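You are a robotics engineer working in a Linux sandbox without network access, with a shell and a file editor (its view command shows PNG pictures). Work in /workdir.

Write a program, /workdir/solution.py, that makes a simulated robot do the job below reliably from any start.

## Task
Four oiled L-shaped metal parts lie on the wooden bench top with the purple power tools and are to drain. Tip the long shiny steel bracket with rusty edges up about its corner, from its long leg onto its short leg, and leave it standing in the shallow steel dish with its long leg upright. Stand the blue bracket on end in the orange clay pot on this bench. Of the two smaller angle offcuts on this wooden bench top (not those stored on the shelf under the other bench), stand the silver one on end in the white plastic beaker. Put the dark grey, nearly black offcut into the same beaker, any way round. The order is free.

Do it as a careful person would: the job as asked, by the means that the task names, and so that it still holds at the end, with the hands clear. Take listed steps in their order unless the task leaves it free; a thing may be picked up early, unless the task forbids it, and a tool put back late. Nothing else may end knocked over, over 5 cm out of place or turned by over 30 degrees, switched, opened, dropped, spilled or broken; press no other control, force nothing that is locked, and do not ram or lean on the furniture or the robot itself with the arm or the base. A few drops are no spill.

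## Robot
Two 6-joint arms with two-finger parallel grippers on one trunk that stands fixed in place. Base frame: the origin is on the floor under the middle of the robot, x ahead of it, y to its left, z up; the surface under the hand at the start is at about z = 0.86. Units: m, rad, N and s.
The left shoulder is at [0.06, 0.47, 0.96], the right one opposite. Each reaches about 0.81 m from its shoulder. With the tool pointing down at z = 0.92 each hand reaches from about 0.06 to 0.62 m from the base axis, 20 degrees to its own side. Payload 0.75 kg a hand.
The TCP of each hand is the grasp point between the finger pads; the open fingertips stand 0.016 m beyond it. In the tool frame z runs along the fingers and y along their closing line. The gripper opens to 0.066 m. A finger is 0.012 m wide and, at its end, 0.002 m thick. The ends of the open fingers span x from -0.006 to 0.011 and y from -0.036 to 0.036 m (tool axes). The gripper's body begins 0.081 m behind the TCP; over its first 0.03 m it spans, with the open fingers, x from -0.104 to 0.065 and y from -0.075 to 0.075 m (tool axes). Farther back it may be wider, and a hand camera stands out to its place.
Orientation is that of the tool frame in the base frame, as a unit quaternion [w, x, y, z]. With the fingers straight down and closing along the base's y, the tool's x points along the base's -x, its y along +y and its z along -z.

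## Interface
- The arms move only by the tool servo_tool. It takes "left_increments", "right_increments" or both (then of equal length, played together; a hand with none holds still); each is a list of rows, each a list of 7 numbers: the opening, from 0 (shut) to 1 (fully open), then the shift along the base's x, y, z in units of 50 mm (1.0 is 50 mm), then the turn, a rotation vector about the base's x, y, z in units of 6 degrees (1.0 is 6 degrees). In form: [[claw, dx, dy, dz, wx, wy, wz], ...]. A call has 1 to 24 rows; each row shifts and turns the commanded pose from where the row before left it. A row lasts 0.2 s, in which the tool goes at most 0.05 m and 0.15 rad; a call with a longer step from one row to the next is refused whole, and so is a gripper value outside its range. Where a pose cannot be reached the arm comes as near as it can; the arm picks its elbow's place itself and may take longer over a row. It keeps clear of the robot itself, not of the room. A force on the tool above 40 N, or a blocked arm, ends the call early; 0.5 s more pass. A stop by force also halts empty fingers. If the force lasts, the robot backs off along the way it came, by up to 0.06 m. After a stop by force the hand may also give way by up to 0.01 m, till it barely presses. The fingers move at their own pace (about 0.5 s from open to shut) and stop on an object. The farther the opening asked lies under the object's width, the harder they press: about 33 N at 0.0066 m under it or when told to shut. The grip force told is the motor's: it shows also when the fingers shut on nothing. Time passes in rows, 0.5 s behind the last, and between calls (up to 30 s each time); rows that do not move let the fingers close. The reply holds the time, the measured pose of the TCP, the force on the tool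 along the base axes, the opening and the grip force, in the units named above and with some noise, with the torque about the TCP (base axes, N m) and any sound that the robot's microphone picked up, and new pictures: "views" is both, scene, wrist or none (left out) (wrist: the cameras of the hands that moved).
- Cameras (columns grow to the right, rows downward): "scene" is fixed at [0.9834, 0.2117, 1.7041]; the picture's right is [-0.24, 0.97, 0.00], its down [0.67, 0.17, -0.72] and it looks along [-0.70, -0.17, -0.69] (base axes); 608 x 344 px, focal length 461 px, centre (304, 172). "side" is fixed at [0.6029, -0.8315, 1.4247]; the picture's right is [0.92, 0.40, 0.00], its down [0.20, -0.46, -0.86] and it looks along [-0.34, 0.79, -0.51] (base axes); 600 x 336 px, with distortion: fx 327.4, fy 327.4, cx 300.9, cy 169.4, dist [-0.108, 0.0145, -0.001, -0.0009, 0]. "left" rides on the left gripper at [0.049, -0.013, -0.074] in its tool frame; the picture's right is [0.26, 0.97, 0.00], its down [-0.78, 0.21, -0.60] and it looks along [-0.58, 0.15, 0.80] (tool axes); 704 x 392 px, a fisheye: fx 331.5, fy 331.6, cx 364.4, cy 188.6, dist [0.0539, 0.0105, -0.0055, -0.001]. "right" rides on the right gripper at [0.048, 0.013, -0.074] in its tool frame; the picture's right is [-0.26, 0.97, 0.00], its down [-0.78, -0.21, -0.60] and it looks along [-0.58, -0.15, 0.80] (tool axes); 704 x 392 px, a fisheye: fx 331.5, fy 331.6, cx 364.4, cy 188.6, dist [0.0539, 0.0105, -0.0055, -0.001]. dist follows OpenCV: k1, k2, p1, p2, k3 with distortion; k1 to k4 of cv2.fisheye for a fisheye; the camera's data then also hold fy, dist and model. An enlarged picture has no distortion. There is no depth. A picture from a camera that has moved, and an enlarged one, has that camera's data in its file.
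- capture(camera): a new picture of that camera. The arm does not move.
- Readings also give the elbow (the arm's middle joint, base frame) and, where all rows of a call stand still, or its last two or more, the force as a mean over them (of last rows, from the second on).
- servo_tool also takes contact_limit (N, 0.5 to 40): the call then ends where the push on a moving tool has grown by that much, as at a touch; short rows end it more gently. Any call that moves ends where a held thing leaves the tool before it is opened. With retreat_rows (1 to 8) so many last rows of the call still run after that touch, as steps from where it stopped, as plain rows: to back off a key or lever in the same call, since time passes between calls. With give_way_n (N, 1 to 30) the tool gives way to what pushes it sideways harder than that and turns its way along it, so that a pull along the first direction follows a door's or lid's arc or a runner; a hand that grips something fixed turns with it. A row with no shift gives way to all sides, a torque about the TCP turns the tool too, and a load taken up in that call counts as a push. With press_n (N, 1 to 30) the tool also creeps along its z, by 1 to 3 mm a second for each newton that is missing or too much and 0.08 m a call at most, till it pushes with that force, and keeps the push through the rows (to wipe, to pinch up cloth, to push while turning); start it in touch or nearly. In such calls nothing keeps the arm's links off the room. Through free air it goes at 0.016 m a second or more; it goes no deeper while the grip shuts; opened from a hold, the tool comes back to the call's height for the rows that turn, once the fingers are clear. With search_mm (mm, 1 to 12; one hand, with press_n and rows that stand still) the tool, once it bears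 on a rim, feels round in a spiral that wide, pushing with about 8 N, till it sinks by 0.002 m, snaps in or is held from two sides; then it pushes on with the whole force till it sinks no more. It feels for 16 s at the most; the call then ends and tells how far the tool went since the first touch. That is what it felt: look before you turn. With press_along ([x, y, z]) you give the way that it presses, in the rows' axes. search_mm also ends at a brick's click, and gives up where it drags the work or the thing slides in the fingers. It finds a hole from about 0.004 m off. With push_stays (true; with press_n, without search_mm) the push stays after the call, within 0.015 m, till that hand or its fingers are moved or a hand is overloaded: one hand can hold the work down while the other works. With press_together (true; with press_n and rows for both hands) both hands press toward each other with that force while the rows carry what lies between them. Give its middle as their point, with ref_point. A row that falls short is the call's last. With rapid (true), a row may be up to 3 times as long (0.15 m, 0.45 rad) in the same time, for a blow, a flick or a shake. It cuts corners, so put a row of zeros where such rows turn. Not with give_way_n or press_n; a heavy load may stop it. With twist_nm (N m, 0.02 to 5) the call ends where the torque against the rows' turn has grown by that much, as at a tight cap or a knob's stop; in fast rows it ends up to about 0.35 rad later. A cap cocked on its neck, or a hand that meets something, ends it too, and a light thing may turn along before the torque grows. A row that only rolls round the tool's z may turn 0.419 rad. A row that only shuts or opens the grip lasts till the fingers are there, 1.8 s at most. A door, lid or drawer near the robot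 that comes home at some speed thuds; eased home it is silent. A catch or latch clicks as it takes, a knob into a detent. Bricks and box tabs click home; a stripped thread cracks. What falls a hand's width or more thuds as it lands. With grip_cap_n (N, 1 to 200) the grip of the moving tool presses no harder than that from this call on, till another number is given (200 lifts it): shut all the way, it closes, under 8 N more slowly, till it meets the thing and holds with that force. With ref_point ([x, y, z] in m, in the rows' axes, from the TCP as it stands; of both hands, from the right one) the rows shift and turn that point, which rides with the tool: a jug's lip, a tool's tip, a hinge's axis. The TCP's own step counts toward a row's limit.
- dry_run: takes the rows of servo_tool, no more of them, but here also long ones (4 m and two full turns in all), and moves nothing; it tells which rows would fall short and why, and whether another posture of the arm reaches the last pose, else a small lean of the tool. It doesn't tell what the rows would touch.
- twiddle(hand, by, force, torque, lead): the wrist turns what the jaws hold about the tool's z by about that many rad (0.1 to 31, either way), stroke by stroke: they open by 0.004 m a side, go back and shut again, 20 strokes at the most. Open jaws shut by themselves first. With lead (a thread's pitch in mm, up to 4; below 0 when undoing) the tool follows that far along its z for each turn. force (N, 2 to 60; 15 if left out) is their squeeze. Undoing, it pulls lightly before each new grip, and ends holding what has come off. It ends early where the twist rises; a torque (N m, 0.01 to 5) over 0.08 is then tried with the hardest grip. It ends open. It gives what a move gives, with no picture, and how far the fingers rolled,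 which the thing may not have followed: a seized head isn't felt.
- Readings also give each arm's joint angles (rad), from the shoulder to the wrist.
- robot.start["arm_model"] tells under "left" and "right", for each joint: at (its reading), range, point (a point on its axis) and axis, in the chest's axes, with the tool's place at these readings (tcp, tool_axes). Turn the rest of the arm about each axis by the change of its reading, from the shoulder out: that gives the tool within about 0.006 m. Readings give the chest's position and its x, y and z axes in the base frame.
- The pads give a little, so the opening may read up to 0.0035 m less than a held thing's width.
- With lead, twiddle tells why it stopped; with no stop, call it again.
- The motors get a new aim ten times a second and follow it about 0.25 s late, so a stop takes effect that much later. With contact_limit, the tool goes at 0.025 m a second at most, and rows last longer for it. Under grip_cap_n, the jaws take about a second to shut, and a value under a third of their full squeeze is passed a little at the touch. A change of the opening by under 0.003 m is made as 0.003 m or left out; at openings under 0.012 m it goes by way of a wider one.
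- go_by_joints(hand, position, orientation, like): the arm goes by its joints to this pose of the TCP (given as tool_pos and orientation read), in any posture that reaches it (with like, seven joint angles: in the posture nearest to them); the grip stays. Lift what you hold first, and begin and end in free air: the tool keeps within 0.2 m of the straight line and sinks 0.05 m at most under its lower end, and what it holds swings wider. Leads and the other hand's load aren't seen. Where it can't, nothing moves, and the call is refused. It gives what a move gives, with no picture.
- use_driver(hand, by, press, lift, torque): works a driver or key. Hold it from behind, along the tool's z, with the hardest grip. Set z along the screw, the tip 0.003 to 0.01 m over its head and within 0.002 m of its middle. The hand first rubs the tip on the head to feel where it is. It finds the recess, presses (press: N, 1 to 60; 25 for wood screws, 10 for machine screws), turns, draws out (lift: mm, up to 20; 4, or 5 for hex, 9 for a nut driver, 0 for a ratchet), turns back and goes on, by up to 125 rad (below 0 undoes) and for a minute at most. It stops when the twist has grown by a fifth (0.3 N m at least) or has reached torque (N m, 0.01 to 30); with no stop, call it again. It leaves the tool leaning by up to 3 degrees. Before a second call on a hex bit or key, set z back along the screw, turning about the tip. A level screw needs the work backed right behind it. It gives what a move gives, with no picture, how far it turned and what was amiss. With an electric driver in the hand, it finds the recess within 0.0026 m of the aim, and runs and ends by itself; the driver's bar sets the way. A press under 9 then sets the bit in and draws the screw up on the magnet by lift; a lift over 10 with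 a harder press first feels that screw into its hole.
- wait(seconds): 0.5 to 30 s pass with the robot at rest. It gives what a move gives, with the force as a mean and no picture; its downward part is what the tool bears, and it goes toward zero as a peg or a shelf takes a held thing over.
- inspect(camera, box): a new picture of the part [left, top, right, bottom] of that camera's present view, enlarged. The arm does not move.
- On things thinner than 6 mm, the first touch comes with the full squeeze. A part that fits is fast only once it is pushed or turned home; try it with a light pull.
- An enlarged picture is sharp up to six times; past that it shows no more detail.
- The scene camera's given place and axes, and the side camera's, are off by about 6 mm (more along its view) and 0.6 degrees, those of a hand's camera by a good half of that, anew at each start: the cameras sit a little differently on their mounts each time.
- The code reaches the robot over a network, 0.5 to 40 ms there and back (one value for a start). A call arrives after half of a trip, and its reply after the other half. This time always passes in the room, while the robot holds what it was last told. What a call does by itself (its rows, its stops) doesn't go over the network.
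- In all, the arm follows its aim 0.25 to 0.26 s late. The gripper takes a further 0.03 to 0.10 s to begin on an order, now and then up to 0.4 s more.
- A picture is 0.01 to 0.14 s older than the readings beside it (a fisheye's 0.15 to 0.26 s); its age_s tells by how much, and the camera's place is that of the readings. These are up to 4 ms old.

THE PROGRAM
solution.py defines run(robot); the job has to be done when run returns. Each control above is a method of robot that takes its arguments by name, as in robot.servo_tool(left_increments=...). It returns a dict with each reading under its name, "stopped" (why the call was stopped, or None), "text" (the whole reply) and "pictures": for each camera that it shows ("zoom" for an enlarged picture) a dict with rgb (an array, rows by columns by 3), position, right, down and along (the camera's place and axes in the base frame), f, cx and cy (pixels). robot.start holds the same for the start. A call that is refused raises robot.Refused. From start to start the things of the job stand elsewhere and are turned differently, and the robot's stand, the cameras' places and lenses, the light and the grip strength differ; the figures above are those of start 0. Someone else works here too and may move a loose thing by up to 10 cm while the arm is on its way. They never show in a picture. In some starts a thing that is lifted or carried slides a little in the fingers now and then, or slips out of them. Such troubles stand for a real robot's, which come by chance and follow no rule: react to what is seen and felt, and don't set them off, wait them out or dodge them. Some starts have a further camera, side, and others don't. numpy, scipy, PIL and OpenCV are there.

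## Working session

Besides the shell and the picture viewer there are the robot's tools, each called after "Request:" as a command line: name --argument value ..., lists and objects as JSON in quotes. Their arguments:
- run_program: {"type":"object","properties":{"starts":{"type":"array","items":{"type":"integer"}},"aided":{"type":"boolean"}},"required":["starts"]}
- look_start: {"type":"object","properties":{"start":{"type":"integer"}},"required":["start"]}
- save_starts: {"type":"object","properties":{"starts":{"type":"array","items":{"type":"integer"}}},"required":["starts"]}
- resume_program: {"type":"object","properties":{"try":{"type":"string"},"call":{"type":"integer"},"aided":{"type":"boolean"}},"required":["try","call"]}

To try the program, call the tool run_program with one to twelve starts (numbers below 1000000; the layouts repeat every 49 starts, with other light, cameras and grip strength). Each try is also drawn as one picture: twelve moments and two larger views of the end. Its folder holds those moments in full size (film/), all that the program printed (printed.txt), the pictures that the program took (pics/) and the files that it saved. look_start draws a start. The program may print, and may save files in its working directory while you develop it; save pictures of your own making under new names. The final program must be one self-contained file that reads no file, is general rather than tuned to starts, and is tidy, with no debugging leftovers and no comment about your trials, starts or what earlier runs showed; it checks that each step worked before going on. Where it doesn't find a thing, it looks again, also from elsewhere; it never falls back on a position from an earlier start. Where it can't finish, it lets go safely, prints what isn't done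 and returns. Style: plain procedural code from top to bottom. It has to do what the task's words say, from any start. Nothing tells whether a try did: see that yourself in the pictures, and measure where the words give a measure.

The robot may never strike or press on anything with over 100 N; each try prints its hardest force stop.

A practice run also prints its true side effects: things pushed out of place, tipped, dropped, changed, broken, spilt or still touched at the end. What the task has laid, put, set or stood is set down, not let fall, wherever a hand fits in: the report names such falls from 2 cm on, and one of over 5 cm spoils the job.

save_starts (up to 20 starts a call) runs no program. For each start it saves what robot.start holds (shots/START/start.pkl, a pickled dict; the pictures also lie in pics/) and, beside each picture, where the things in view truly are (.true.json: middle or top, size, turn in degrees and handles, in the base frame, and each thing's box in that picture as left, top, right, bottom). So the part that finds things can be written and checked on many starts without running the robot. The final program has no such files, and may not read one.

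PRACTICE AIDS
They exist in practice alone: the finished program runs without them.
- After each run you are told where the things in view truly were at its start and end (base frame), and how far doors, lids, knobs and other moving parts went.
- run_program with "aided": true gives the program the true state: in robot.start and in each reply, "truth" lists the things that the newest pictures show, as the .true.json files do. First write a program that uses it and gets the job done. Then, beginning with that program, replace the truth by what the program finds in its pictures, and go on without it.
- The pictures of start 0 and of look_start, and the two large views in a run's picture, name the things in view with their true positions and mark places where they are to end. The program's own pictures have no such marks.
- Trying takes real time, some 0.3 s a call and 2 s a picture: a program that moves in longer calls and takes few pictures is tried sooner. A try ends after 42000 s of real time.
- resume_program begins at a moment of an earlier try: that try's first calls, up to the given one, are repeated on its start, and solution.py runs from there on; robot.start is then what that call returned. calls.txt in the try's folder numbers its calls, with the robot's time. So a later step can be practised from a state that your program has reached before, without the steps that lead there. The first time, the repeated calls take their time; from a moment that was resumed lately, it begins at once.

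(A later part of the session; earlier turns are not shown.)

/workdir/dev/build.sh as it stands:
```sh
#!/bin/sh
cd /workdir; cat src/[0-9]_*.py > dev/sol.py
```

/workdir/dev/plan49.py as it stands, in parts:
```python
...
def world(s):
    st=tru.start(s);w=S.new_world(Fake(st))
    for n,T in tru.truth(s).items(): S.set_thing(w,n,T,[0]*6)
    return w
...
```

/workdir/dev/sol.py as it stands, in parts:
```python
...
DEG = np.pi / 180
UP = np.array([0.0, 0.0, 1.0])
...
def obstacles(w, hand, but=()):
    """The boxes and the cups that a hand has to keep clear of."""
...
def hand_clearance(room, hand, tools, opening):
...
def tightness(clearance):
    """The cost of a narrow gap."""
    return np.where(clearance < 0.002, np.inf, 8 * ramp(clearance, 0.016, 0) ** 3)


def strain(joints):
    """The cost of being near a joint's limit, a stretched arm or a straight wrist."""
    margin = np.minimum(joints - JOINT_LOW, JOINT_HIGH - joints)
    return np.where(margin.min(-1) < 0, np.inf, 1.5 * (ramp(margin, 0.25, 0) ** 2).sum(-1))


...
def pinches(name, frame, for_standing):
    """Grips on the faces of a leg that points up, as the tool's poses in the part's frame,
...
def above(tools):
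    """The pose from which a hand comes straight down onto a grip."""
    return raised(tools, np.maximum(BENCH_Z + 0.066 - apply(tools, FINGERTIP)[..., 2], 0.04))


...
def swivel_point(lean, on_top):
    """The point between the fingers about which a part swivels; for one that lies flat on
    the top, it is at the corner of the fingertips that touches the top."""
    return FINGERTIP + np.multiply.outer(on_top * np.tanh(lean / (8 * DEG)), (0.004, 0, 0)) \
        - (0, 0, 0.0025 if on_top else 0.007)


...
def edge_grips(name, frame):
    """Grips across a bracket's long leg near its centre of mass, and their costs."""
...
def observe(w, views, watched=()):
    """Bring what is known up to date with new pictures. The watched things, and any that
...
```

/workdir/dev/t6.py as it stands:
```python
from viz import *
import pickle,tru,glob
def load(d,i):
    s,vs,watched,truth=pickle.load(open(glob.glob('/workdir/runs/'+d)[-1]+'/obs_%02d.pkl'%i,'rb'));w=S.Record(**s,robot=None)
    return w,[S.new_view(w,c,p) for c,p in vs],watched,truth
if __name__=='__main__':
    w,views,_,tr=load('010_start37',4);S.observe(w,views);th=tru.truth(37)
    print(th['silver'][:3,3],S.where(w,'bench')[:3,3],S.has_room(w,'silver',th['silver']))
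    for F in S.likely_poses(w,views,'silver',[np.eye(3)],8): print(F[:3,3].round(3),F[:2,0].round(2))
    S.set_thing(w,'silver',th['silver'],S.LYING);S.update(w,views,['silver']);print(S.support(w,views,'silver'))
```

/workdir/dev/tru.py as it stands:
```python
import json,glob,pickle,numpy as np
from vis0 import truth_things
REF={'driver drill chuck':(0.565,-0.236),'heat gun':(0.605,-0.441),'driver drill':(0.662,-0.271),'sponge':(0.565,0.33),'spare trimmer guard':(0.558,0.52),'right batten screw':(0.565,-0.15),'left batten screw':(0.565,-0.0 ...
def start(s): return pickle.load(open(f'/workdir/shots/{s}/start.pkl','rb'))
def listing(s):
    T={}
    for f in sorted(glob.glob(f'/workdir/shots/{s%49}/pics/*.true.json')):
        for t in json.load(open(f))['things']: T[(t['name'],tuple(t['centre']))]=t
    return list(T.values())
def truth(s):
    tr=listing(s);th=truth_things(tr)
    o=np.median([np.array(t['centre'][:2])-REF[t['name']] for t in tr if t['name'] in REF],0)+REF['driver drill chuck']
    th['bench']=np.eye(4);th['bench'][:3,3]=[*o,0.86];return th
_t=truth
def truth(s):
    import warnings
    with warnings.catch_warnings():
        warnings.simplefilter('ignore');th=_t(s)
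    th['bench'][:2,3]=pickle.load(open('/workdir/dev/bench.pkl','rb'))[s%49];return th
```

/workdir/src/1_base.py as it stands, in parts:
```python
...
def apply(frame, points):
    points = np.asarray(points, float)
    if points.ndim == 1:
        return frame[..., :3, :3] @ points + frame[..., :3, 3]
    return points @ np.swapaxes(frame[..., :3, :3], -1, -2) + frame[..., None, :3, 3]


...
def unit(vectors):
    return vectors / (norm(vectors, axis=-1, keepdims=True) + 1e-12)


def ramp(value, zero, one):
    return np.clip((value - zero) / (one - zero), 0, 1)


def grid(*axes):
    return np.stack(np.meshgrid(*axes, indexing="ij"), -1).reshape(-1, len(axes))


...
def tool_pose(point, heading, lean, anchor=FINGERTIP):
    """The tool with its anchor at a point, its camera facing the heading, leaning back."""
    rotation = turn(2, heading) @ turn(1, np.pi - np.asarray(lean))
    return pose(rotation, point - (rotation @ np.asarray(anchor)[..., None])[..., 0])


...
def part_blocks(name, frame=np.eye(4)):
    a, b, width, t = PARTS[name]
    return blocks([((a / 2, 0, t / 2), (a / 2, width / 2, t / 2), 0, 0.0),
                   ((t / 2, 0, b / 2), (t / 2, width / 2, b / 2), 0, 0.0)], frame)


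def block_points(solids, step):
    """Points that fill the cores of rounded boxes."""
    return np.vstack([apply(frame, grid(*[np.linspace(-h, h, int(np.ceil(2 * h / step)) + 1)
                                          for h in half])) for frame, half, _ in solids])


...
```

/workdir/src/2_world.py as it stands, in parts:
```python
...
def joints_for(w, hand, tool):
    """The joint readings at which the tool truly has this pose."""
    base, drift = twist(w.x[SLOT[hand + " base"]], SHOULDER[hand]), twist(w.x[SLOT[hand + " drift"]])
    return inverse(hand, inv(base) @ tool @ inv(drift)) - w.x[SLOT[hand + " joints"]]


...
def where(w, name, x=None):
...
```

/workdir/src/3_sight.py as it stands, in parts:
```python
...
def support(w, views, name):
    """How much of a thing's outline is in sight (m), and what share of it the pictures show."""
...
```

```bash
    lengths = np.maximum(norm(np.diff(forward(hand, fine)[0][:, :3, 3], axis=0), axis=1),
                         np.abs(np.diff(fine, axis=0)).max(1) / 4.5) + 1e-9
    gone = np.cumsum(lengths) - lengths / 2
    pace = np.minimum(speed, 0.003 + np.sqrt(0.008 * np.minimum(gone, lengths.sum() - gone)))
    times = np.append(0, np.cumsum(lengths / pace))
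    rows = np.linspace(0, times[-1], int(times[-1] + 0.8) + 1 + (times[-1] < 0.2))[1:]
    return np.column_stack([np.interp(rows, times, angles) for angles in fine.T])


def play(w, hand, path, speed, start=None, take_up=True):
    """Move through these joint readings at so many metres a row. The path is counted from the
    present readings, so that an error left over is made good, unless a start is given."""
    arm = w.arms[hand]
    here = read_joints(w, hand) if start is None else start
    last, rows, marks = forward(hand, here + arm.slack * dead_band(hand, here))[0], [], []
    for step in paced(hand, np.vstack([here, path]), speed):
        if take_up:
            arm.slack = np.clip(arm.slack + (step - here) / (0.12 * DEG), -1, 1)
        tool = forward(hand, step + arm.slack * dead_band(hand, step))[0]
        row = np.append((tool[:3, 3] - last[:3, 3]) / 0.05, vector_of(tool @ inv(last)) / (6 * DEG))
        pieces = int(max(norm(row[:3]) / 0.9, norm(row[3:]) / 1.35)) + 1
        rows += [row / pieces] * pieces
        marks += [tool] * pieces
        here, last = step, tool
    arm.aim = here
    for k in range(0, len(rows), 23):
        send(w, hand, rows[k:k + 23] + [np.zeros(6)])
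        behind = inv(marks[k:k + 23][-1]) @ read_tool(w, hand)
        if norm(behind[:3, 3]) > 0.06 or norm(vector_of(behind)) > 0.3:
            raise Setback("the arm didn't follow")


''')
rep('''    steps = np.diff(np.vstack([read_joints(w, hand), path]), axis=0)
''','''    steps = np.diff(np.vstack([read_joints(w, hand), path]), axis=0)
    w.arms[hand].goal = path[-1]
''')
rep('def move_through(w, hand, tools, speed, start=None):','def move_through(w, hand, tools, speed):')
rep('    play(w, hand, path, speed, start)\n','    play(w, hand, path, speed)\n')
between('def load_poses(','    ends = np.array([read_joints','''def find_path(w, hand, goal, upright):
    """A clear way to the goal's joint readings, over a map of likely postures; or None."""
    room, opening = obstacles(w, hand), max(w.reply[hand + "_width"], w.arms[hand].opening)
    load = load_of(w, hand)
    held = inv(grip_on(w, load)) if load else None

    def clearance(tools):
        gaps = np.minimum(hand_clearance(room, hand, tools, opening), apply(tools, FINGERTIP)[:, 2] - BENCH_Z)
        if load:
            points = apply(tools @ held, PART_POINTS[load])
            gaps = np.min([gaps, distance(room, points), points[..., 2].min(-1) - BENCH_Z], 0)
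        if upright:
            gaps[np.abs(long_axis(load, tools @ held)[:, 2]) < np.cos(20 * DEG)] = -1
        return gaps

''')
between('        if hanging:\n            tools = tool_at(w, hand, nodes)','        nodes = np.vstack([lifted.reshape','''        if upright:
            tools = tool_at(w, hand, nodes)
            along = long_axis(load, tools @ held)
            level = rotation_of(np.cross(along, UP) * np.sign(along[:, 2:]))
            nodes = joints_for(w, hand, pose(level @ tools[:, :3, :3], tools[:, :3, 3]))
''')
rep('''    end_gaps = clearance(end_tools)
''','''    end_gaps = clearance(end_tools)
    if end_gaps.min() == -1 and upright:
        return None
''')
between('def travel(','def park(','''def travel(w, hand, tool, upright=False):
    """Take a hand to a pose by a clear way; a part that can swivel is kept upright if it can be."""
    goal = w.arms[hand].goal = joints_for(w, hand, tool)
    path = find_path(w, hand, goal, upright)
    if path is None and upright:
        path = find_path(w, hand, goal, False)
    if path is None:
        raise Setback("no clear way")
    play(w, hand, path, 0.022 if load_of(w, hand) else 0.032)


''')
between('def observe(','def viewpoints(','''def better_pose(w, views, name, watched):
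    """A pose at which a thing shows clearly better than at the noted one, or None."""
    thing, (seen, share) = w.things[name], support(w, views, name)
    if thing.hand:
        if watched and share < 0.55:
            return try_poses(w, views, name, swivelled_poses(thing.frame), SLIPPED, 0.4, thing.hand)
    elif name in PARTS and in_cup(w, name):
        if watched and share < 0.45:
            frame = try_poses(w, views, name, leaning_poses(name, where(w, name)), LOOSE, 0.45)
            if frame is None and share < 0.3:
                return search(w, views, name, resting_poses(name), 0.6)
            return frame
    elif watched and share < (0.72 if name in PARTS else 0.55):
        return search(w, views, name, resting_poses(name)[:1 if share > 0.5 else None])
    elif seen > 0.25 and share < 0.4:
        return search(w, views, name, resting_poses(name), 0.62)
    return None


def has_gone(w, views, name):
    """Whether a thing that should show plainly on the top doesn't."""
    if w.things[name].hand or (name in PARTS and in_cup(w, name)):
        return False
    seen, share = support(w, views, name)
    return seen > 0.15 and share < 0.33


def lose(w, name):
    w.lost[name] = where(w, name)
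    del w.things[name]


def observe(w, views, watched=()):
    """Bring what is known up to date with new pictures. The watched things, and any that
    plainly aren't where they were, are sought anew."""
    hands = [view.camera for view in views if view.camera in HANDS]
    for view in views:
        if view.camera in hands:
            fit_fingers(w, view)
    fingers = [hand for hand in hands if w.arms[hand].sighted and w.reply[hand + "_width"] > 0.06]
    for name in watched:
        if not w.things[name].hand:
            lengthwise = 0.006 * np.abs(long_axis(name, where(w, name))) * (1, 1, 0) * (name in PARTS)
            loosen(w, name, NUDGED + np.append(lengthwise, np.zeros(3)))
    before = remembered(w)
    update(w, views, list(w.things) + fingers)
    poses = {name: better_pose(w, views, name, name in watched) for name in without(w.things, "bench")}
    moved = {name: frame for name, frame in poses.items() if frame is not None}
    gone = [name for name in watched if name not in moved and has_gone(w, views, name)]
    if moved or gone:
        w.x, w.cov, w.things = before
        for name, frame in moved.items():
            for part in contents(w, name):
                set_thing(w, part, frame @ inv(where(w, name)) @ where(w, part), LOOSE)
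            hand, level = w.things[name].hand, name in CUPS or has_room(w, name, frame)
            set_thing(w, name, frame, SLIPPED if hand else LYING if level else LOOSE, hand)
        for name in gone:
            lose(w, name)
        update(w, views, list(w.things) + fingers)
    if gone:
        raise Setback(TITLE[gone[0]] + " isn't where it was")


def look(w, hand, watched, point=None):
    observe(w, take_views(w, hand, middle(w, watched[0]) if point is None else point), watched)


''')
rep("eye - rotation @ (0.049, 0, -0.074))","eye - rotation @ HAND_CAMERA)")
between('def go_and_see(',None,'''def go_and_see(w, hand, point, watched=(), rank=0):
    """Look at a point with the fixed cameras and, from nearby, with an empty hand's camera."""
    tools = viewpoints(w, hand, point)
    if len(tools):
        park(w, other_hand(hand))
        travel(w, hand, tools[min(rank, len(tools) - 1)])
        if w.arms[hand].opening < FULL_OPENING:
            set_fingers(w, hand, FULL_OPENING)
    views = take_views(w, hand, point, 0.15)
    observe(w, views, watched)
    return freeze(w, views)


def nearer_hand(point):
    return min(HANDS, key=lambda hand: norm(point - SHOULDER[hand]))


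SEARCH_ORDER = ("pot", "beaker", "blue", "dark", "dish", "steel", "silver")


def find(w, views, name, rotations):
    """Seek a missing thing on the top, and note it if it is found."""
    frame = search(w, views, name, rotations)
    if frame is not None:
        set_thing(w, name, frame, SQUARE if name == "bench" else LYING)
        update(w, views, [name])


def first_look(w):
    """Find the bench, and roughly the things on it, before the hands go near."""
    pictures = w.robot.start["pictures"]
    for hand in HANDS:
        fit_fingers(w, new_view(w, hand, pictures[hand]))
    fixed = [new_view(w, camera, pictures[camera]) for camera in w.fixed]
    find(w, fixed, "bench", [np.eye(3)])
    for y in (0.5, 0.3):
        if "bench" not in w.things:
            for hand in HANDS:
                move_straight(w, hand, tool_pose((0.33, np.copysign(y, SHOULDER[hand][1]), 1.2), 0.0, 0.8))
            fixed = [new_view(w, camera, w.robot.capture(camera=camera)["pictures"][camera])
                     for camera in (*w.fixed, *HANDS)]
            find(w, fixed, "bench", [np.eye(3)])
    for name in SEARCH_ORDER if "bench" in w.things else ():
        find(w, fixed, name, [np.eye(3)])


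def survey(w, count):
    """Look over the top with both hands, which also calibrates them, and seek all that is
    missing or shows badly. Each further survey looks from other places."""
    views = []
    for hand, y in (("right", 0.08), ("right", -0.2), ("left", 0.2), ("left", 0.48)):
        views += go_and_see(w, hand, apply(where(w, "bench"), (-0.17, y, 0.02)), rank=14 * count)
    for name in SEARCH_ORDER:
        settled = name not in w.things or (in_cup(w, name) if name in PARTS else contents(w, name))
        if not settled and support(w, views, name)[1] < (0.72 if name in PARTS else 0.6):
            del w.things[name]
    for name in SEARCH_ORDER:
        if name not in w.things:
            find(w, views, name, resting_poses(name)[:None if count else 1])


def seek(w, name, frame):
    """Look for a thing around the place where it was last, also in its cup."""
    point = np.append(apply(frame, middle_of(name))[:2], BENCH_Z + 0.03)
    views = []
    for rank in (0, 25):
        views += go_and_see(w, nearer_hand(point), point, rank=rank)
        find(w, views, name, resting_poses(name))
        if name not in w.things and GOAL.get(name) in w.things:
            cup = where(w, GOAL[name])
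            if norm((point - cup[:3, 3])[:2]) < 0.07:
                drop = apply(frame, PART_POINTS[name])[:, 2].min() - BENCH_Z - CUPS[GOAL[name]].seat
                fallen = try_poses(w, views, name, leaning_poses(name, raised(frame, -drop)), LOOSE, 0.4)
                if fallen is not None:
                    set_thing(w, name, fallen, LOOSE)
                    update(w, views, [name])
        if name in w.things:
            return


''')
rep('''def park(w, hand):''','''def other_hand(hand):
    return HANDS[1 - HANDS.index(hand)]


def park(w, hand):''')
open(p,'w').write(s)

open('src/6_task.py','w').write('''# ---------------------------------------------------------------- the steps

TIPPING_FORCE = {"steel": 12, "blue": 8, "silver": 10, "dark": 10}


def shifted(before, after, name):
    """How far the farthest point of a thing has gone between two poses."""
    points = PART_POINTS.get(name, np.zeros((1, 3)))
    return norm(apply(before, points) - apply(after, points), axis=1).max()


def holds(w, hand):
    """Whether the opening still is that of the grip."""
    holding = w.arms[hand].holding
    return abs(w.reply[hand + "_width"] - holding) < max(0.0013, 0.15 * holding)


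def check_grip(w, hand):
    if not holds(w, hand):
        raise Setback(TITLE[load_of(w, hand)] + " has slipped out")


def check_load(w, hand, watched=(), point=None, spread=GRIPPED):
    """See how the part sits in the fingers now."""
    check_grip(w, hand)
    loosen(w, load_of(w, hand), spread)
    look(w, hand, [load_of(w, hand), *watched], point)


def pick(w, plan):
    """Bring the hand over the part, look, come down on it and grip it. Gives how it lay."""
    hand, name, planned = plan.hand, plan.name, where(w, plan.name)

    def target():
        look(w, hand, [name])
        frame = where(w, name)
        if shifted(planned, frame, name) > 0.012:
            w.arms[hand].goal = None
            raise Setback(TITLE[name] + " isn't where it was")
        room = obstacles(w, hand, [name])
        if hand_clearance(room, hand, raised(frame @ plan.grip, [0, 0.02]), plan.opening).min() < 0:
            raise Setback("no room for the fingers at " + TITLE[name])
        return frame @ plan.grip

    park(w, other_hand(hand))
    w.arms[hand].opening = plan.opening
    travel(w, hand, above(planned @ plan.grip))
    tool = raised(target(), 0.028)
    move_straight(w, hand, tool)
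    settle(w, hand, tool)
    tool = target()
    on_top = apply(tool, FINGERTIP)[2] < BENCH_Z + 0.006
    move_straight(w, hand, raised(tool, 0.007 * on_top), 0.008)
    settle(w, hand, raised(tool, 0.007 * on_top))
    if on_top:
        touch_down(w, hand, tool, FINGERTIP)
    set_fingers(w, hand, 0.0, 7, grip_cap_n=TIPPING_FORCE[name] if plan.kind == "tip" else 200)
    w.arms[hand].holding = w.reply[hand + "_width"]
    if not plan.width - 0.0022 < w.arms[hand].holding < plan.width + 0.003:
        raise Setback("the fingers missed " + TITLE[name])
    lying = where(w, name)
    frame = inv(where(w, hand)) @ lying
    squaring = np.cross(frame[:3, :3] @ plan.grip[:3, 1], (0, 1, 0))
    frame = twist(np.append(np.zeros(3), squaring), FINGERTIP) @ frame
    frame[1, 3] -= apply(frame @ plan.grip, FINGERTIP)[1]
    set_thing(w, name, frame, [0.002, 0.0007, 0.002, 1.5 * DEG, 2 * DEG, 1.5 * DEG], hand)
    return lying


def tip_up(w, plan, lying):
    """Swing the gripped end up about the far corner, which stays pressed onto the top. The
    light grip lets the part swivel; it is tightened once the part stands."""
    hand, name = plan.hand, plan.name
    parts, angles, ahead = tipping_arc(name, lying, plan.point, plan.axis, plan.slide, np.linspace(0, 1, 25))
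    points = apply(parts, plan.point)
    upward = parts[:, :3, :3] @ foot_frame(name, plan.point)[:3, 2]
    points -= 0.002 * ramp(angles, 20 * DEG, 60 * DEG)[:, None] * upward
    tools = tipping_tools(points, angles, ahead, plan.facing, plan.first, plan.last)
    move_through(w, hand, tools[1:], 0.009)
    check_grip(w, hand)
    set_fingers(w, hand, 0.0, grip_cap_n=200)
    w.arms[hand].holding = w.reply[hand + "_width"]
    set_thing(w, name, inv(tools[-1]) @ parts[-1], GRIPPED, hand)
    move_straight(w, hand, raised(where(w, hand), 0.028), 0.008)


def take_up(w, plan):
    lying = pick(w, plan)
    if plan.kind == "tip":
        tip_up(w, plan, lying)
    else:
        move_straight(w, plan.hand, above(where(w, plan.hand)), 0.01)
    check_load(w, plan.hand)


def let_go(w, hand, width):
    """Loosen the grip by degrees, so that the part settles before the fingers leave it."""
    name = load_of(w, hand)
    for force in (10, 3):
        set_fingers(w, hand, 0.0, grip_cap_n=force)
    set_thing(w, name, where(w, name), LOOSE)
    set_fingers(w, hand, w.reply[hand + "_width"] + 0.005)
    set_fingers(w, hand, release_opening(width), grip_cap_n=200)


def hover_over_cup(w, plan):
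    """Carry the held part over its cup. Gives the pose that it is to have in the cup's frame."""
    hand, name, cup = plan.hand, plan.name, GOAL[plan.name]
    for _ in range(4):
        grip = grip_on(w, name)
        costs, stood = placings(w, hand, name, grip[None], plan.width)
        if not np.isfinite(costs[0]):
            raise Setback("no way into " + TITLE[cup])
        hover = raised(where(w, cup) @ stood[0], hover_height(cup))
        travel(w, hand, hover @ grip, plan.kind == "tip")
        check_load(w, hand, [cup, *contents(w, cup)], over_rim(w, cup))
        cost = stand_costs(w, hand, name, stood, grip_on(w, name)[None], plan.width)[0, 0]
        hover = raised(where(w, cup) @ stood[0], hover_height(cup))
        if cost < costs[0] + 2 and shifted(hover, where(w, name), name) < 0.025:
            return stood[0]
    raise Setback("can't line up with " + TITLE[cup])


def over_rim(w, cup):
    return apply(where(w, cup), (0, 0, CUPS[cup].profile[-1][1] + 0.03))


def stand_in_cup(w, plan):
    """Lower the held part into its cup until it stands, and let go."""
    hand, name, cup = plan.hand, plan.name, GOAL[plan.name]
    stood = hover_over_cup(w, plan)

    def lower_to(height, tolerance):
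        grip = grip_on(w, name)
        tool = where(w, cup) @ stood @ grip
        foot = apply(inv(grip), foot_frame(name, grip[:3, 3])[:3, 3])
        move_straight(w, hand, raised(tool, height), 0.01)
        settle(w, hand, raised(tool, height), foot, tolerance)
        check_grip(w, hand)
        return tool, foot

    for _ in range(3):
        lower_to(hover_height(cup) - 0.006, 0.002)
        check_load(w, hand, [cup], over_rim(w, cup))
        miss = shifted(raised(where(w, cup) @ stood, hover_height(cup) - 0.006), where(w, name), name)
        if miss > 0.025:
            raise Setback("can't line up with " + TITLE[cup])
        if miss < 0.006:
            break
    touch_down(w, hand, *lower_to(0.012, 0.0015), 0.022)
    w.unchecked = [other for other in CUPS if other == cup or contents(w, other)]
    let_go(w, hand, plan.width)
    move_straight(w, hand, withdrawn(where(w, hand)), 0.008)
    check_cup(w, hand, cup, name)


def check_cup(w, hand, cup, *names):
    w.unchecked.remove(cup)
    if cup in w.things:
        watched = list(dict.fromkeys([cup, *names, *contents(w, cup)]))
        go_and_see(w, hand, over_rim(w, cup), watched)


def lay_down(w, plan, spot):
    """Lay the held part on the top."""
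    hand, name = plan.hand, plan.name
    if spot is None:
        raise Setback("no place to put " + TITLE[name] + " down")
    travel(w, hand, above(spot @ grip_on(w, name)))
    check_load(w, hand)
    if distance(obstacles(w, hand), apply(spot[None], PART_POINTS[name]))[0] < 0.008:
        raise Setback("the place is taken")
    tool = spot @ grip_on(w, name)
    move_straight(w, hand, raised(tool, 0.01), 0.01)
    settle(w, hand, raised(tool, 0.01), tolerance=0.003)
    touch_down(w, hand, tool, FINGERTIP, 0.015)
    let_go(w, hand, plan.width)
    set_thing(w, name, spot, LYING)
    move_straight(w, hand, above(where(w, hand)))
    look(w, hand, [name])


def set_down_here(w, plan):
    """The last resort: lower the held part onto whatever is under it, and let go."""
    hand, name = plan.hand, plan.name
    height = apply(where(w, name), PART_POINTS[name])[:, 2].min() - BENCH_Z
    with suppress(Setback):
        touch_down(w, hand, raised(where(w, hand), -height), FINGERTIP)
    let_go(w, hand, plan.width)
    lose(w, name)
    move_straight(w, hand, withdrawn(where(w, hand)), 0.008)


def deliver(w, plan, attempt):
    """Bring the held part where the plan wants it; failing that, put it down again."""
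    if plan.kind == "shift" and attempt == 0:
        lay_down(w, plan, plan.spot)
    elif plan.kind != "shift" and attempt < 2 and GOAL[plan.name] in w.things:
        stand_in_cup(w, plan)
    elif attempt < 5:
        lay_down(w, plan, spot_aside(w, plan.hand, plan.name, plan.width))
    else:
        set_down_here(w, plan)


def get_clear(w):
    """After a setback: note what has left the fingers, and lift the hand off what it touches."""
    hand, arm = w.moving, w.arms[w.moving]
    if arm.goal is not None:
        arm.failed.append(arm.goal)
    if load_of(w, hand) and not holds(w, hand):
        lose(w, load_of(w, hand))
    load = load_of(w, hand)
    if load or arm.opening == 0:
        opening = 0.0 if load else release_opening(max(arm.holding, w.reply[hand + "_width"]))
        set_fingers(w, hand, opening, grip_cap_n=200)
    tools = raised(where(w, hand), [0, 0.03])
    gaps = hand_clearance(obstacles(w, hand), hand, tools, w.reply[hand + "_width"])
    if tools[0, 2, 3] < BENCH_Z + 0.24 and gaps[1] > min(gaps[0], 0.01) - 0.002:
        move_straight(w, hand, tools[1], 0.008)


def parts_to_do(w):
    return [name for name in PARTS if name in w.things and GOAL[name] in w.things and not in_cup(w, name)]


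def work(w):
    """Take the next step that the state of things calls for, until there is none left."""
    plan, attempts, surveys = None, 0, 0
    for step in range(60):
        missing = len(w.things) < len(COLOUR)
        try:
            if plan and load_of(w, plan.hand):
                attempts += 1
                deliver(w, plan, attempts - 1)
            elif step > 50:
                return
            elif w.lost:
                seek(w, *w.lost.popitem())
            elif surveys == 0 or (missing and surveys < 3):
                surveys += 1
                survey(w, surveys - 1)
            elif plan := next_plan(w, parts_to_do(w)):
                attempts = 0
                take_up(w, plan)
            elif w.unchecked:
                cup = w.unchecked[0]
                check_cup(w, nearer_hand(middle(w, cup)) if cup in w.things else None, cup)
            elif surveys < 5 and not all(in_cup(w, name) for name in PARTS):
                surveys += 1
                survey(w, surveys - 1)
            else:
                return
        except (Setback, w.robot.Refused) as setback:
            print(f"Setback: {setback}")
            with suppress(Setback, w.robot.Refused):
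                get_clear(w)


def run(robot):
    w = new_world(robot)
    with suppress(Setback, robot.Refused):
        first_look(w)
    if "bench" in w.things:
        work(w)
        for hand in HANDS * 2:
            with suppress(Setback, robot.Refused):
                park(w, hand)
    for name in PARTS:
        state = "Done" if in_cup(w, name) else "Not done"
        print(f"{state}: {TITLE[name]} standing in {TITLE[GOAL[name]]}")
''')
p='src/1_base.py';s=open(p).read()
rep('from types import','from contextlib import suppress\nfrom types import')
open(p,'w').write(s)
E
sh dev/build.sh; cd dev; export OMP_NUM_THREADS=1 OPENBLAS_NUM_THREADS=1; python -m pyflakes sol.py 2>/dev/null; (python plan49.py 'range(0,49,2)' > /tmp/p1.txt 2>&1 &) ; python plan49.py 'range(1,49,2)' > /tmp/p2.txt 2>&1; sleep 20; cat /tmp/p1.txt /tmp/p2.txt | sort -n
```

```text
0 16s steel r 0.7/0.3 f1 40>-30 s0 | dark r 3.0/1.0 l40 | silver r 4.4/1.2 l30 | SHIFT blue r 3.9 | blue l 2.1/0.8 f1 -30>-60 s0
1 16s silver l 2.3/0.4 l45 | SHIFT steel r 2.0 | steel r 0.7/0.3 f1 20>-60 s0 | SHIFT blue r 6.4 | blue l 1.7/0.9 f1 -20>-60 s0 | SHIFT dark r 6.8 | dark l 2.5/0.6 l45
2 23s dark l 3.5/1.0 l30 | steel r 3.9/1.8 f-1 30>40 s0 | SHIFT blue r 3.8 | blue l 3.2/0.6 f1 30>20 s0 | SHIFT silver r 6.8 | silver l 2.6/0.7 l45
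3 4s steel r 1.4/0.3 f1 -20>-60 s0 | silver l 2.3/0.4 l45 | dark l 2.5/0.6 l45 | SHIFT blue r 4.1 | blue l 2.2/0.8 f1 40>20 s0
4 9s dark l 2.4/0.4 l45 | steel r 4.9/0.3 f-1 -40>-40 s0 | SHIFT blue l 3.1 | blue l 2.5/0.6 f1 30>10 s0 | silver l 6.0/2.4 l20
5 12s dark l 3.4/1.0 l30 | silver l 3.9/0.8 l30 | SHIFT steel r 2.1 | steel r 0.6/0.3 f1 30>-60 s0 | SHIFT blue l 3.8 | blue l 2.8/0.3 f1 -20>-60 s4
6 16s blue l 2.5/0.6 f1 10>-30 s0 | SHIFT steel r 2.0 | steel r 0.7/0.2 f1 10>-60 s0 | silver l 5.7/1.7 l20 | SHIFT dark l 6.7 | dark l 2.4/0.5 l45
7 6s dark l 2.3/0.4 l40 | silver l 3.3/1.1 l35 | steel r 4.8/1.7 f1 30>30 s0 | SHIFT blue l 5.8 | blue l 2.0/0.3 f-1 -40>-20 s0
8 3s dark l 2.3/0.4 l45 | silver l 2.7/0.7 l45 | SHIFT steel r 3.9 | steel r 0.9/0.3 f1 -10>-60 s0 | NONE:blue
9 3s blue l 1.2/0.3 f1 10>-50 s0 | dark l 2.3/0.4 l45 | silver l 3.6/1.4 l35 | SHIFT steel l 3.9 | steel r 0.8/0.3 f1 0>-60 s0
10 7s dark l 2.4/0.4 l45 | silver l 2.7/0.4 l50 | SHIFT steel r 1.9 | steel r 0.7/0.3 f1 10>-60 s0 | SHIFT blue l 2.6 | blue l 1.2/0.3 f1 -10>-60 s0
11 13s steel r 1.6/0.2 f-1 -40>-20 s0 | SHIFT blue l 3.5 | blue l 1.5/2.2 f1 10>-60 s0 | SHIFT silver l 6.9 | silver l 2.4/0.4 l40 | SHIFT dark r 7.3 | dark l 2.4/0.4 l45
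12 46s SHIFT steel r 2.2 | steel r 0.8/0.1 f1 40>-10 s0 | silver r 5.4/2.0 l25 | SHIFT blue l 2.9 | blue l 1.9/0.2 f1 -10>-30 s0 | dark r 8.0/4.3 l20
13 15s steel r 1.6/0.2 f-1 -30>-10 s0 | dark l 3.4/0.9 l30 | SHIFT blue r 1.8 | blue r 1.4/1.4 f1 0>-60 s0 | silver l 8.3/4.0 l15
14 8s silver l 2.3/0.3 l40 | steel r 2.9/0.7 f1 10>-10 s0 | dark l 3.1/0.9 l35 | SHIFT blue l 2.2 | blue l 1.4/0.4 f1 -20>-60 s0
15 5s steel r 0.9/0.3 f1 30>-20 s0 | dark l 2.3/0.4 l45 | silver l 2.4/0.5 l45 | SHIFT blue l 1.6 | blue l 0.8/0.4 f1 30>-60 s0
16 19s SHIFT steel r 2.1 | steel r 0.9/0.3 f1 -10>-60 s0 | SHIFT blue l 2.5 | blue l 1.0/0.3 f1 40>-30 s0 | silver l 6.0/3.1 l20 | SHIFT dark l 6.8 | dark l 2.5/0.4 l50
17 13s silver l 2.7/0.5 l35 | steel r 0.8/0.3 f1 10>-60 s0 | SHIFT blue r 2.9 | blue l 1.8/0.2 f1 30>10 s0 | dark l 5.9/2.3 l20
18 9s dark l 2.4/0.4 l40 | silver l 4.0/1.8 l35 | SHIFT blue l 2.1 | blue l 1.3/0.3 f1 -20>-60 s0 | SHIFT steel r 2.1 | steel r 0.9/0.3 f1 -10>-60 s0
19 10s silver l 2.7/0.5 l35 | dark l 4.1/1.0 l30 | SHIFT blue l 4.2 | blue l 2.6/0.8 f1 -30>-60 s0 | SHIFT steel r 5.7 | steel r 0.9/0.3 f1 -20>-60 s0
20 9s steel r 0.7/0.1 f1 40>-10 s0 | blue l 5.0/0.2 f1 -20>-50 s4 | dark l 5.3/0.9 l30 | SHIFT silver l 6.8 | silver l 2.7/0.8 l45
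21 5s steel r 0.8/0.3 f1 0>-60 s0 | silver l 2.3/0.4 l40 | dark l 3.2/1.0 l35 | SHIFT blue l 1.6 | blue l 0.8/0.4 f1 30>-60 s0
22 5s steel r 1.0/0.3 f1 -20>-60 s0 | silver l 2.4/0.4 l40 | dark l 3.5/1.3 l35 | SHIFT blue l 1.9 | blue l 1.2/0.3 f1 -10>-60 s0
23 7s dark l 2.3/0.3 l45 | silver l 2.7/0.3 l50 | steel r 4.3/0.3 f1 30>-60 s0 | SHIFT blue l 2.0 | blue l 1.3/0.3 f1 -20>-60 s0
24 6s steel r 1.6/0.2 f-1 -30>-10 s0 | dark l 2.3/0.4 l45 | silver l 4.0/0.9 l30 | SHIFT blue l 3.6 | blue l 2.9/0.3 f1 -30>-40 s0
25 16s SHIFT steel r 1.9 | steel r 0.8/0.2 f1 0>-60 s0 | silver l 5.3/2.1 l25 | SHIFT blue l 3.2 | blue l 2.0/0.6 f1 40>20 s0 | SHIFT dark l 7.1 | dark l 2.7/0.8 l45
26 8s steel r 3.6/1.8 f-1 40>60 s0 | silver l 4.8/2.1 l25 | blue l 6.2/1.8 f1 40>40 s0 | SHIFT dark l 6.7 | dark l 2.5/0.6 l45
27 13s steel r 1.0/0.1 f-1 -40>-10 s0 | silver l 3.6/0.9 l30 | SHIFT blue l 1.6 | blue l 1.2/0.3 f1 0>-40 s0 | SHIFT dark l 6.8 | dark l 2.5/0.5 l45
28 9s silver l 2.3/0.4 l40 | dark l 2.6/0.7 l45 | SHIFT blue l 2.0 | blue l 1.2/0.3 f1 -10>-60 s0 | SHIFT steel l 5.6 | steel r 2.4/0.3 f1 -20>-30 s0
29 18s steel r 0.8/1.2 f1 40>-20 s0 | SHIFT blue l 1.5 | blue l 1.2/0.2 f1 10>-30 s0 | dark r 6.5/3.1 l25 | silver r 8.1/4.4 l20
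30 5s silver l 2.7/0.5 l35 | dark l 2.4/0.4 l50 | steel r 4.1/1.8 f-1 40>50 s0 | SHIFT blue l 4.1 | blue l 1.7/0.6 f1 50>20 s0
31 13s steel r 1.0/0.3 f1 -10>-60 s0 | SHIFT blue r 5.3 | blue l 2.8/0.3 f1 -10>-20 s0 | SHIFT dark r 6.6 | dark l 2.3/0.4 l45 | SHIFT silver l 6.8 | silver l 2.4/0.4 l45
32 1s blue l 1.5/0.3 f1 -10>-40 s0 | dark l 2.3/0.3 l40 | steel r 2.7/1.8 f-1 30>60 s0 | silver l 3.2/1.0 l35
33 5s silver l 2.3/0.4 l40 | SHIFT steel r 2.0 | steel r 0.6/0.4 f1 30>-60 s0 | SHIFT dark l 6.6 | dark l 2.4/0.5 l45 | NONE:blue
34 33s SHIFT steel r 1.6 | steel r 0.5/0.2 f1 30>-60 s0 | SHIFT blue l 2.4 | blue l 1.1/0.3 f1 40>-30 s0 | dark r 5.9/2.5 l25 | silver r 8.5/4.9 l20
35 8s steel r 1.1/0.1 f1 20>-10 s0 | silver l 2.3/0.4 l45 | dark l 2.4/0.4 l45 | SHIFT blue l 2.0 | blue l 1.0/0.3 f1 40>-40 s0
36 14s steel r 0.5/0.3 f1 30>-60 s0 | SHIFT blue l 2.1 | blue l 0.8/0.4 f1 30>-60 s0 | dark r 5.6/2.2 l25 | silver r 7.9/4.3 l20
37 20s dark r 4.5/1.3 l30 | SHIFT blue r 2.4 | blue r 1.0/0.5 f1 20>-60 s0 | SHIFT steel r 3.1 | steel r 0.9/0.2 f1 40>0 s0 | silver r 6.6/2.9 l20
38 12s dark l 2.4/0.4 l45 | steel r 4.4/1.8 f-1 40>60 s0 | SHIFT blue r 1.9 | blue l 1.3/0.3 f1 -20>-60 s0 | silver l 6.3/3.6 l25
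39 18s dark l 2.4/0.5 l40 | SHIFT steel r 2.5 | steel r 0.8/0.3 f1 20>-50 s0 | SHIFT blue l 3.4 | blue l 1.4/2.4 f1 30>-60 s4 | silver l 6.0/2.3 l20
41 10s steel r 3.2/1.9 f-1 40>60 s0 | dark l 5.1/1.5 l20 | SHIFT blue l 3.0 | blue l 1.9/0.5 f1 -30>-60 s0 | SHIFT silver l 6.8 | silver l 2.5/0.5 l50
43 6s steel r 0.9/0.1 f1 50>10 s0 | dark l 2.4/0.4 l45 | silver l 4.0/1.8 l35 | SHIFT blue l 2.0 | blue l 1.6/0.7 f1 0>-30 s0
45 10s steel r 4.8/1.7 f1 30>30 s0 | SHIFT blue l 2.9 | blue l 1.0/0.3 f1 40>-30 s0 | silver l 7.3/3.1 l15 | SHIFT dark l 6.7 | dark l 2.4/0.5 l45
47 6s silver l 2.3/0.3 l45 | steel r 2.7/0.3 f-1 -40>-30 s0 | SHIFT blue l 2.6 | blue l 1.5/0.3 f1 -30>-60 s0 | SHIFT dark l 6.7 | dark l 2.4/0.5 l45
```

```bash
cd /workdir/dev; export OMP_NUM_THREADS=1 OPENBLAS_NUM_THREADS=1; cat /tmp/p1.txt | tail -5; cat > q8.py <<'E'
from plan49 import *
for s in (8,33,1):
    w=world(s)
    for n in ('steel','silver','dark'): del w.things[n]
    F=S.where(w,'blue');print(s,F[:3,3],F[:2,0],'pot',S.where(w,'pot')[:2,3],'bench',S.where(w,'bench')[:2,3])
    room=S.obstacles(w,None,['blue']);room.solids+=S.part_blocks('blue',F)
    for kind,(g,e),op in (('pinch',S.pinches('blue',F,False),0.022),('edge',S.edge_grips('blue',F),0.053)):
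        T=F@g
        for h in S.HANDS:
            st=S.strain(S.joints_for(w,h,T));cl=S.hand_clearance(room,h,T,op)
            for k in range(len(T)):
                if np.isfinite(st[k]): print('  ',kind,h,T[k,:3,2].round(2),'strain %.1f clear %.3f'%(st[k],cl[k]), 'elbow %.2f'%S.joints_for(w,h,T[k])[2])
E
python q8.py
```

```text
40 16s silver l 2.3/0.4 l40 | SHIFT steel r 1.8 | steel r 0.6/0.3 f1 20>-60 s0 | dark l 6.5/3.6 l25 | SHIFT blue r 2.7 | blue l 1.3/0.3 f1 -20>-60 s0
42 8s steel r 0.9/0.1 f1 50>10 s0 | dark l 2.3/0.4 l40 | silver l 6.8/2.3 l20 | SHIFT blue l 4.7 | blue l 1.2/0.3 f1 10>-40 s0
44 11s steel r 0.8/0.3 f1 0>-60 s0 | SHIFT blue l 3.0 | blue l 1.1/0.4 f1 40>-40 s0 | SHIFT silver r 6.6 | silver l 2.4/0.4 l40 | SHIFT dark l 6.9 | dark l 2.5/0.5 l45
46 4s steel r 1.6/0.3 f1 -20>-60 s0 | dark l 2.3/0.4 l45 | silver l 2.8/0.8 l40 | SHIFT blue l 1.5 | blue l 1.2/0.3 f1 -10>-60 s0
48 18s silver l 4.9/2.2 l25 | SHIFT steel r 1.9 | steel r 0.7/0.3 f1 20>-60 s0 | SHIFT blue l 3.9 | blue l 2.7/0.2 f-1 -20>-10 s0 | SHIFT dark l 6.7 | dark l 2.5/0.6 l45
8 [0.60186138 0.20034059 0.86      ] [-0.61566148 -0.78801075] pot [0.582 0.316] bench [ 0.665 -0.036]
   pinch left [ 0.56 -0.44 -0.71] strain 0.6 clear -0.016 elbow 1.58
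   pinch left [ 0.39 -0.31 -0.87] strain 0.3 clear -0.014 elbow 1.32
   pinch left [ 0.2  -0.16 -0.97] strain 1.2 clear -0.000 elbow 0.94
   pinch left [ 0.2  -0.16 -0.97] strain 0.0 clear 0.001 elbow 0.88
   pinch left [ 0.39 -0.31 -0.87] strain 0.0 clear -0.005 elbow 1.28
   pinch left [ 0.56 -0.44 -0.71] strain 0.5 clear -0.015 elbow 1.56
   edge left [ 0.4   0.51 -0.77] strain 2.3 clear 0.007 elbow 0.51
   edge left [ 0.4   0.51 -0.77] strain 2.3 clear 0.007 elbow 0.51
33 [0.66196948 0.26700536 0.86      ] [-0.4539905  -0.89100652] pot [0.641 0.402] bench [0.715 0.014]
   pinch left [ 0.63 -0.32 -0.71] strain 0.4 clear -0.017 elbow 1.43
   pinch left [ 0.45 -0.23 -0.87] strain 1.3 clear -0.016 elbow 1.13
   pinch left [ 0.45 -0.23 -0.87] strain 0.0 clear -0.003 elbow 1.09
   pinch left [ 0.63 -0.32 -0.71] strain 0.3 clear -0.017 elbow 1.40
1 [0.57923505 0.00712592 0.86      ] [-0.25881905 -0.96592583] pot [0.584 0.1  ] bench [ 0.665 -0.135]
   pinch left [ 0.68 -0.18 -0.71] strain 0.0 clear -0.012 elbow 0.85
   pinch left [ 0.68 -0.18 -0.71] strain 0.0 clear -0.012 elbow 0.81
   edge right [ 0.17  0.62 -0.77] strain 0.1 clear 0.007 elbow 0.79
   edge right [ 0.17  0.62 -0.77] strain 0.2 clear 0.007 elbow 0.75
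   edge right [ 0.17  0.62 -0.77] strain 0.0 clear 0.007 elbow 0.91
   edge right [ 0.17  0.62 -0.77] strain 0.0 clear 0.007 elbow 0.87
   edge right [ 0.17  0.62 -0.77] strain 0.0 clear 0.007 elbow 1.01
   edge right [ 0.17  0.62 -0.77] strain 0.0 clear 0.007 elbow 0.97
```

```bash
cd /workdir/dev; export OMP_NUM_THREADS=1 OPENBLAS_NUM_THREADS=1; cat > q8.py <<'E'
from plan49 import *
D=S.DEG
for s in (8,33,1,30,31,7):
    w=world(s)
    for n in ('steel','silver','dark'): del w.things[n]
    F=S.where(w,'blue');print(s)
    room=S.obstacles(w,None,['blue']);room.solids+=S.part_blocks('blue',F)
    sg,lean,z,y=S.grid([0,np.pi],np.arange(-50,51,5)*D,[.019,.025,.031],[-.012,-.006,0,.006,.012]).T
    g=S.tool_pose(np.stack([0*y+.0025,y,z],1),np.pi/2+sg,lean);T=F@g
    for h in S.HANDS:
        st=np.maximum(S.strain(S.joints_for(w,h,T)),S.strain(S.joints_for(w,h,S.above(T))));cl=S.hand_clearance(room,h,T,0.019)
        pot=S.hand_clearance(S.Record(solids=[],cups=room.cups),h,T,0.019)
        c=st+S.tightness(cl)
        for k in np.argsort(np.where(np.isfinite(st),st*.002-cl,9))[:3]:
            if np.isfinite(st[k]): print('  pinch',h,'%.0f l%.0f z%.3f y%.3f'%(sg[k],lean[k]/D,z[k],y[k]),'strain %.1f clear %.3f pot %.3f'%(st[k],cl[k],pot[k]))
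    sg,lean,u=S.grid([0,np.pi],np.arange(-50,51,5)*D,np.arange(.02,.101,.01)).T
    g=S.tool_pose(np.stack([u,0*u,0*u+.0025],1),sg,lean,S.swivel_point(lean,True));T=F@g
    for h in S.HANDS:
        st=np.maximum(S.strain(S.joints_for(w,h,T)),S.strain(S.joints_for(w,h,S.above(T))));cl=S.hand_clearance(room,h,T,0.06)
        c=st+S.tightness(cl)
        for k in np.argsort(c)[:3]:
            if np.isfinite(c[k]): print('  edge',h,'%.0f l%.0f u%.3f'%(sg[k],lean[k]/D,u[k]),'strain %.1f clear %.3f'%(st[k],cl[k]),S.joints_for(w,h,S.above(T[k])).round(2))
E
python q8.py
```

```text
8
  pinch left 0 l10 z0.031 y-0.012 strain 0.1 clear 0.007 pot 0.010
  pinch left 0 l15 z0.031 y0.006 strain 0.1 clear 0.007 pot 0.007
  pinch left 0 l15 z0.031 y0.012 strain 0.5 clear 0.007 pot 0.008
33
  pinch left 0 l25 z0.031 y-0.006 strain 0.0 clear 0.007 pot 0.010
  pinch left 0 l25 z0.031 y0.000 strain 0.0 clear 0.007 pot 0.010
  pinch left 0 l25 z0.031 y-0.012 strain 0.0 clear 0.007 pot 0.009
1
  pinch left 3 l-50 z0.031 y-0.012 strain 0.0 clear 0.007 pot 0.007
  pinch left 0 l50 z0.031 y-0.012 strain 0.0 clear 0.006 pot 0.006
  pinch left 3 l-50 z0.025 y-0.012 strain 0.0 clear 0.006 pot 0.006
  edge right 3 l35 u0.060 strain 0.0 clear 0.010 [ 0.57  0.85  0.76  0.45  1.1  -0.85]
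  edge right 3 l35 u0.070 strain 0.0 clear 0.010 [ 0.56  0.8   0.84  0.46  1.07 -0.88]
  edge right 3 l35 u0.090 strain 0.0 clear 0.010 [ 0.54  0.73  0.97  0.49  1.03 -0.94]
30
  edge left 3 l35 u0.090 strain 0.0 clear 0.010 [ 0.85  0.75  0.93 -0.48  1.05  0.92]
  edge left 3 l35 u0.070 strain 0.0 clear 0.010 [ 0.83  0.83  0.79 -0.45  1.09  0.86]
  edge left 3 l35 u0.100 strain 0.0 clear 0.010 [ 0.87  0.72  0.99 -0.49  1.03  0.95]
31
  pinch left 0 l35 z0.031 y-0.012 strain 0.0 clear 0.007 pot 0.008
  pinch left 0 l30 z0.025 y-0.006 strain 0.0 clear 0.007 pot 0.017
  pinch left 0 l30 z0.031 y-0.006 strain 0.0 clear 0.007 pot 0.020
  edge right 3 l35 u0.060 strain 0.0 clear 0.010 [ 0.83  0.82  0.8  -0.03  0.91  0.05]
  edge right 3 l35 u0.090 strain 0.0 clear 0.010 [ 0.83  0.68  1.06 -0.03  0.79  0.06]
  edge right 3 l35 u0.100 strain 0.0 clear 0.010 [ 0.83  0.64  1.14 -0.04  0.76  0.06]
7
  edge left 3 l40 u0.060 strain 0.0 clear 0.010 [ 0.45  0.62  1.21  0.58  0.82 -0.96]
  edge left 3 l30 u0.070 strain 0.0 clear 0.010 [ 0.47  0.67  1.05  0.36  1.02 -0.77]
  edge left 3 l25 u0.070 strain 0.0 clear 0.010 [ 0.49  0.73  0.92  0.27  1.15 -0.69]
```

```bash
cd /workdir; cat > dev/ed.py <<'E'
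class F:
    def __init__(s,p): s.p='/workdir/src/'+[f for f in __import__('os').listdir('/workdir/src') if f.startswith(str(p))][0];s.s=open(s.p).read()
    def rep(s,a,b):
        assert s.s.count(a)==1,(s.s.count(a),a);s.s=s.s.replace(a,b);return s
    def between(s,a,b,new):
        i=s.s.index(a);j=s.s.index(b,i) if b else len(s.s);s.s=s.s[:i]+new+s.s[j:];return s
    def __enter__(s): return s
    def __exit__(s,t,*a):
        if t is None: open(s.p,'w').write(s.s)
E
cd dev; python - <<'E'
from ed import F
with F(4) as f:
    f.between('def pinches(','def above(','''def pinches(name, frame, for_standing):
    """Grips on the faces of a leg that points up, as the tool's poses in the part's frame,
    and their costs. To stand a part on end, it is taken at one end with the hand leaning."""
    tools, costs = [np.zeros((0, 4, 4))], [np.zeros(0)]
    for leg, normal in enumerate((2, 0)):
        for sign in (-1, 1) if abs(frame[2, normal]) < 0.25 else ():
            corners = apply(frame, block_points(part_blocks(name)[leg:leg + 1], 1))
            inward = sign * unit(np.cross(UP, frame[:3, normal]))
            length, deepest = np.ptp(corners @ inward), min(np.ptp(corners[:, 2]) - 0.009, 0.026)
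            if for_standing:
                lean, inset, short = grid(np.arange(15, 51, 5) * DEG, [0.015, 0.009], [0.0]).T
                along = inset - length / 2 + 0.012 * np.sin(lean)
                costs.append(0.7 * (inset < 0.01) + 1.5 * ramp(lean, 40 * DEG, 10 * DEG))
            else:
                lean, share, short = grid(np.arange(-50, 51, 5) * DEG, [-0.25, 0, 0.25], [0, 0.005, 0.01]).T
                along = share * length + 0.008 * np.sin(lean)
                costs.append(2 * np.abs(share) + lean ** 2 + 100 * short)
            points = corners.mean(0) + np.outer(along, inward)
            points[:, 2] = corners[:, 2].max() - deepest + short + 0.0055 * np.abs(np.sin(lean))
            tools.append(tool_pose(points, np.arctan2(inward[1], inward[0]), lean))
    return inv(frame) @ np.concatenate(tools), np.concatenate(costs)


''')
    f.rep('grid([-0.015, 0, 0.015], [0, np.pi], np.arange(-40, 41, 20) * DEG).T','grid([-0.015, 0, 0.015, 0.03], [0, np.pi], np.arange(-45, 46, 9) * DEG).T')
    f.rep('''            ways += [Record(cost=costs[k], hand=hand, name=name, kind="shift", width=width,
                            grip=grips[k], opening=openings[k])
                     for k in np.argsort(costs)[:4] if np.isfinite(costs[k])]
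''','''            for _ in range(4):
                k = costs.argmin()
                if np.isfinite(costs[k]):
                    ways.append(Record(cost=costs[k], hand=hand, name=name, kind="shift",
                                       width=width, grip=grips[k], opening=openings[k]))
                costs[np.abs(grips - grips[k]).max((1, 2)) < 0.2] = np.inf
''')
E
sh build.sh; export OMP_NUM_THREADS=1 OPENBLAS_NUM_THREADS=1; python plan49.py '[8,33,1,31,7,3]'; cat > prof.py <<'E'
from t6 import *
import cProfile,pstats,time
for R in (-2,0.9,2):
  S.RUST=R;print('RUST',R)
  for i in range(4,14):
    w,views,wa,tr=load('011_start3',i);w.lost={};t=time.time()
    try: S.observe(w,views,wa)
    except S.Setback as e: print(e)
    print(i,wa,'%.1fs'%(time.time()-t),' '.join('%s %.2f/%.2f'%(n,*S.support(w,views,n)) for n in wa if n in w.things))
E
python prof.py
```

```text
8 11s dark l 2.3/0.4 l45 | silver l 2.7/0.7 l45 | SHIFT steel r 3.4 | steel r 0.8/0.3 f1 0>-60 s0 | SHIFT blue l 4.1 | blue l 1.0/0.3 f1 40>-30 s0
33 14s silver l 2.3/0.4 l40 | SHIFT steel r 1.9 | steel r 0.6/0.4 f1 30>-60 s0 | SHIFT dark l 3.8 | dark l 2.4/0.5 l45 | SHIFT blue l 4.9 | blue l 2.7/0.3 f1 -30>-40 s0
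1 18s silver l 2.3/0.4 l45 | SHIFT steel r 2.0 | steel r 0.7/0.3 f1 20>-60 s0 | SHIFT dark r 3.8 | dark l 2.5/0.6 l45 | SHIFT blue r 4.5 | blue l 1.7/0.4 f1 -30>-60 s0
31 18s steel r 1.0/0.3 f1 -10>-60 s0 | SHIFT dark r 4.0 | dark l 2.3/0.4 l45 | SHIFT silver l 3.9 | silver l 2.4/0.4 l45 | SHIFT blue r 4.3 | blue l 1.5/0.2 f1 50>10 s0
7 5s dark l 2.3/0.4 l40 | silver l 3.3/1.1 l35 | steel r 4.8/1.7 f1 30>30 s0 | SHIFT blue l 5.3 | blue l 2.0/0.3 f-1 -40>-20 s0
3 4s steel r 1.4/0.3 f1 -20>-60 s0 | silver l 2.3/0.4 l45 | dark l 2.5/0.6 l45 | SHIFT blue r 3.6 | blue l 2.2/0.8 f1 40>20 s0
RUST -2
4 ['steel'] 3.3s steel 0.71/0.89
5 ['steel'] 0.8s steel 1.35/0.84
6 ['steel'] 0.7s steel 1.08/0.81
7 ['steel'] 0.6s steel 0.95/0.81
8 ['steel'] 2.4s steel 1.01/0.42
9 ['steel', 'dish'] 2.7s steel 0.85/0.51 dish 0.68/0.88
10 ['steel', 'dish'] 0.5s steel 0.94/0.60 dish 0.71/0.87
11 ['steel'] 2.9s steel 0.65/0.40
12 ['silver'] 0.6s silver 1.29/0.82
13 ['silver'] 0.6s silver 1.31/0.85
RUST 0.9
4 ['steel'] 3.7s steel 0.75/0.77
5 ['steel'] 0.9s steel 1.35/0.84
6 ['steel'] 0.7s steel 1.08/0.81
7 ['steel'] 0.7s steel 0.95/0.81
8 ['steel'] 3.1s steel 1.07/0.68
9 ['steel', 'dish'] 2.6s steel 1.02/0.61 dish 0.68/0.84
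10 ['steel', 'dish'] 2.0s steel 1.12/0.52 dish 0.70/0.77
11 ['steel'] 2.1s steel 1.03/0.34
12 ['silver'] 0.6s silver 1.29/0.86
13 ['silver'] 0.5s silver 1.31/0.85
RUST 2
4 ['steel'] 3.1s steel 0.65/0.82
5 ['steel'] 0.8s steel 1.35/0.78
6 ['steel'] 0.6s steel 1.06/0.75
7 ['steel'] 0.6s steel 0.81/0.92
8 ['steel'] 2.8s steel 1.07/0.68
9 ['steel', 'dish'] 2.5s steel 1.02/0.61 dish 0.68/0.84
10 ['steel', 'dish'] 2.0s steel 1.12/0.52 dish 0.70/0.77
11 ['steel'] 2.1s steel 1.03/0.34
12 ['silver'] 0.6s silver 1.29/0.86
13 ['silver'] 0.5s silver 1.31/0.85
```

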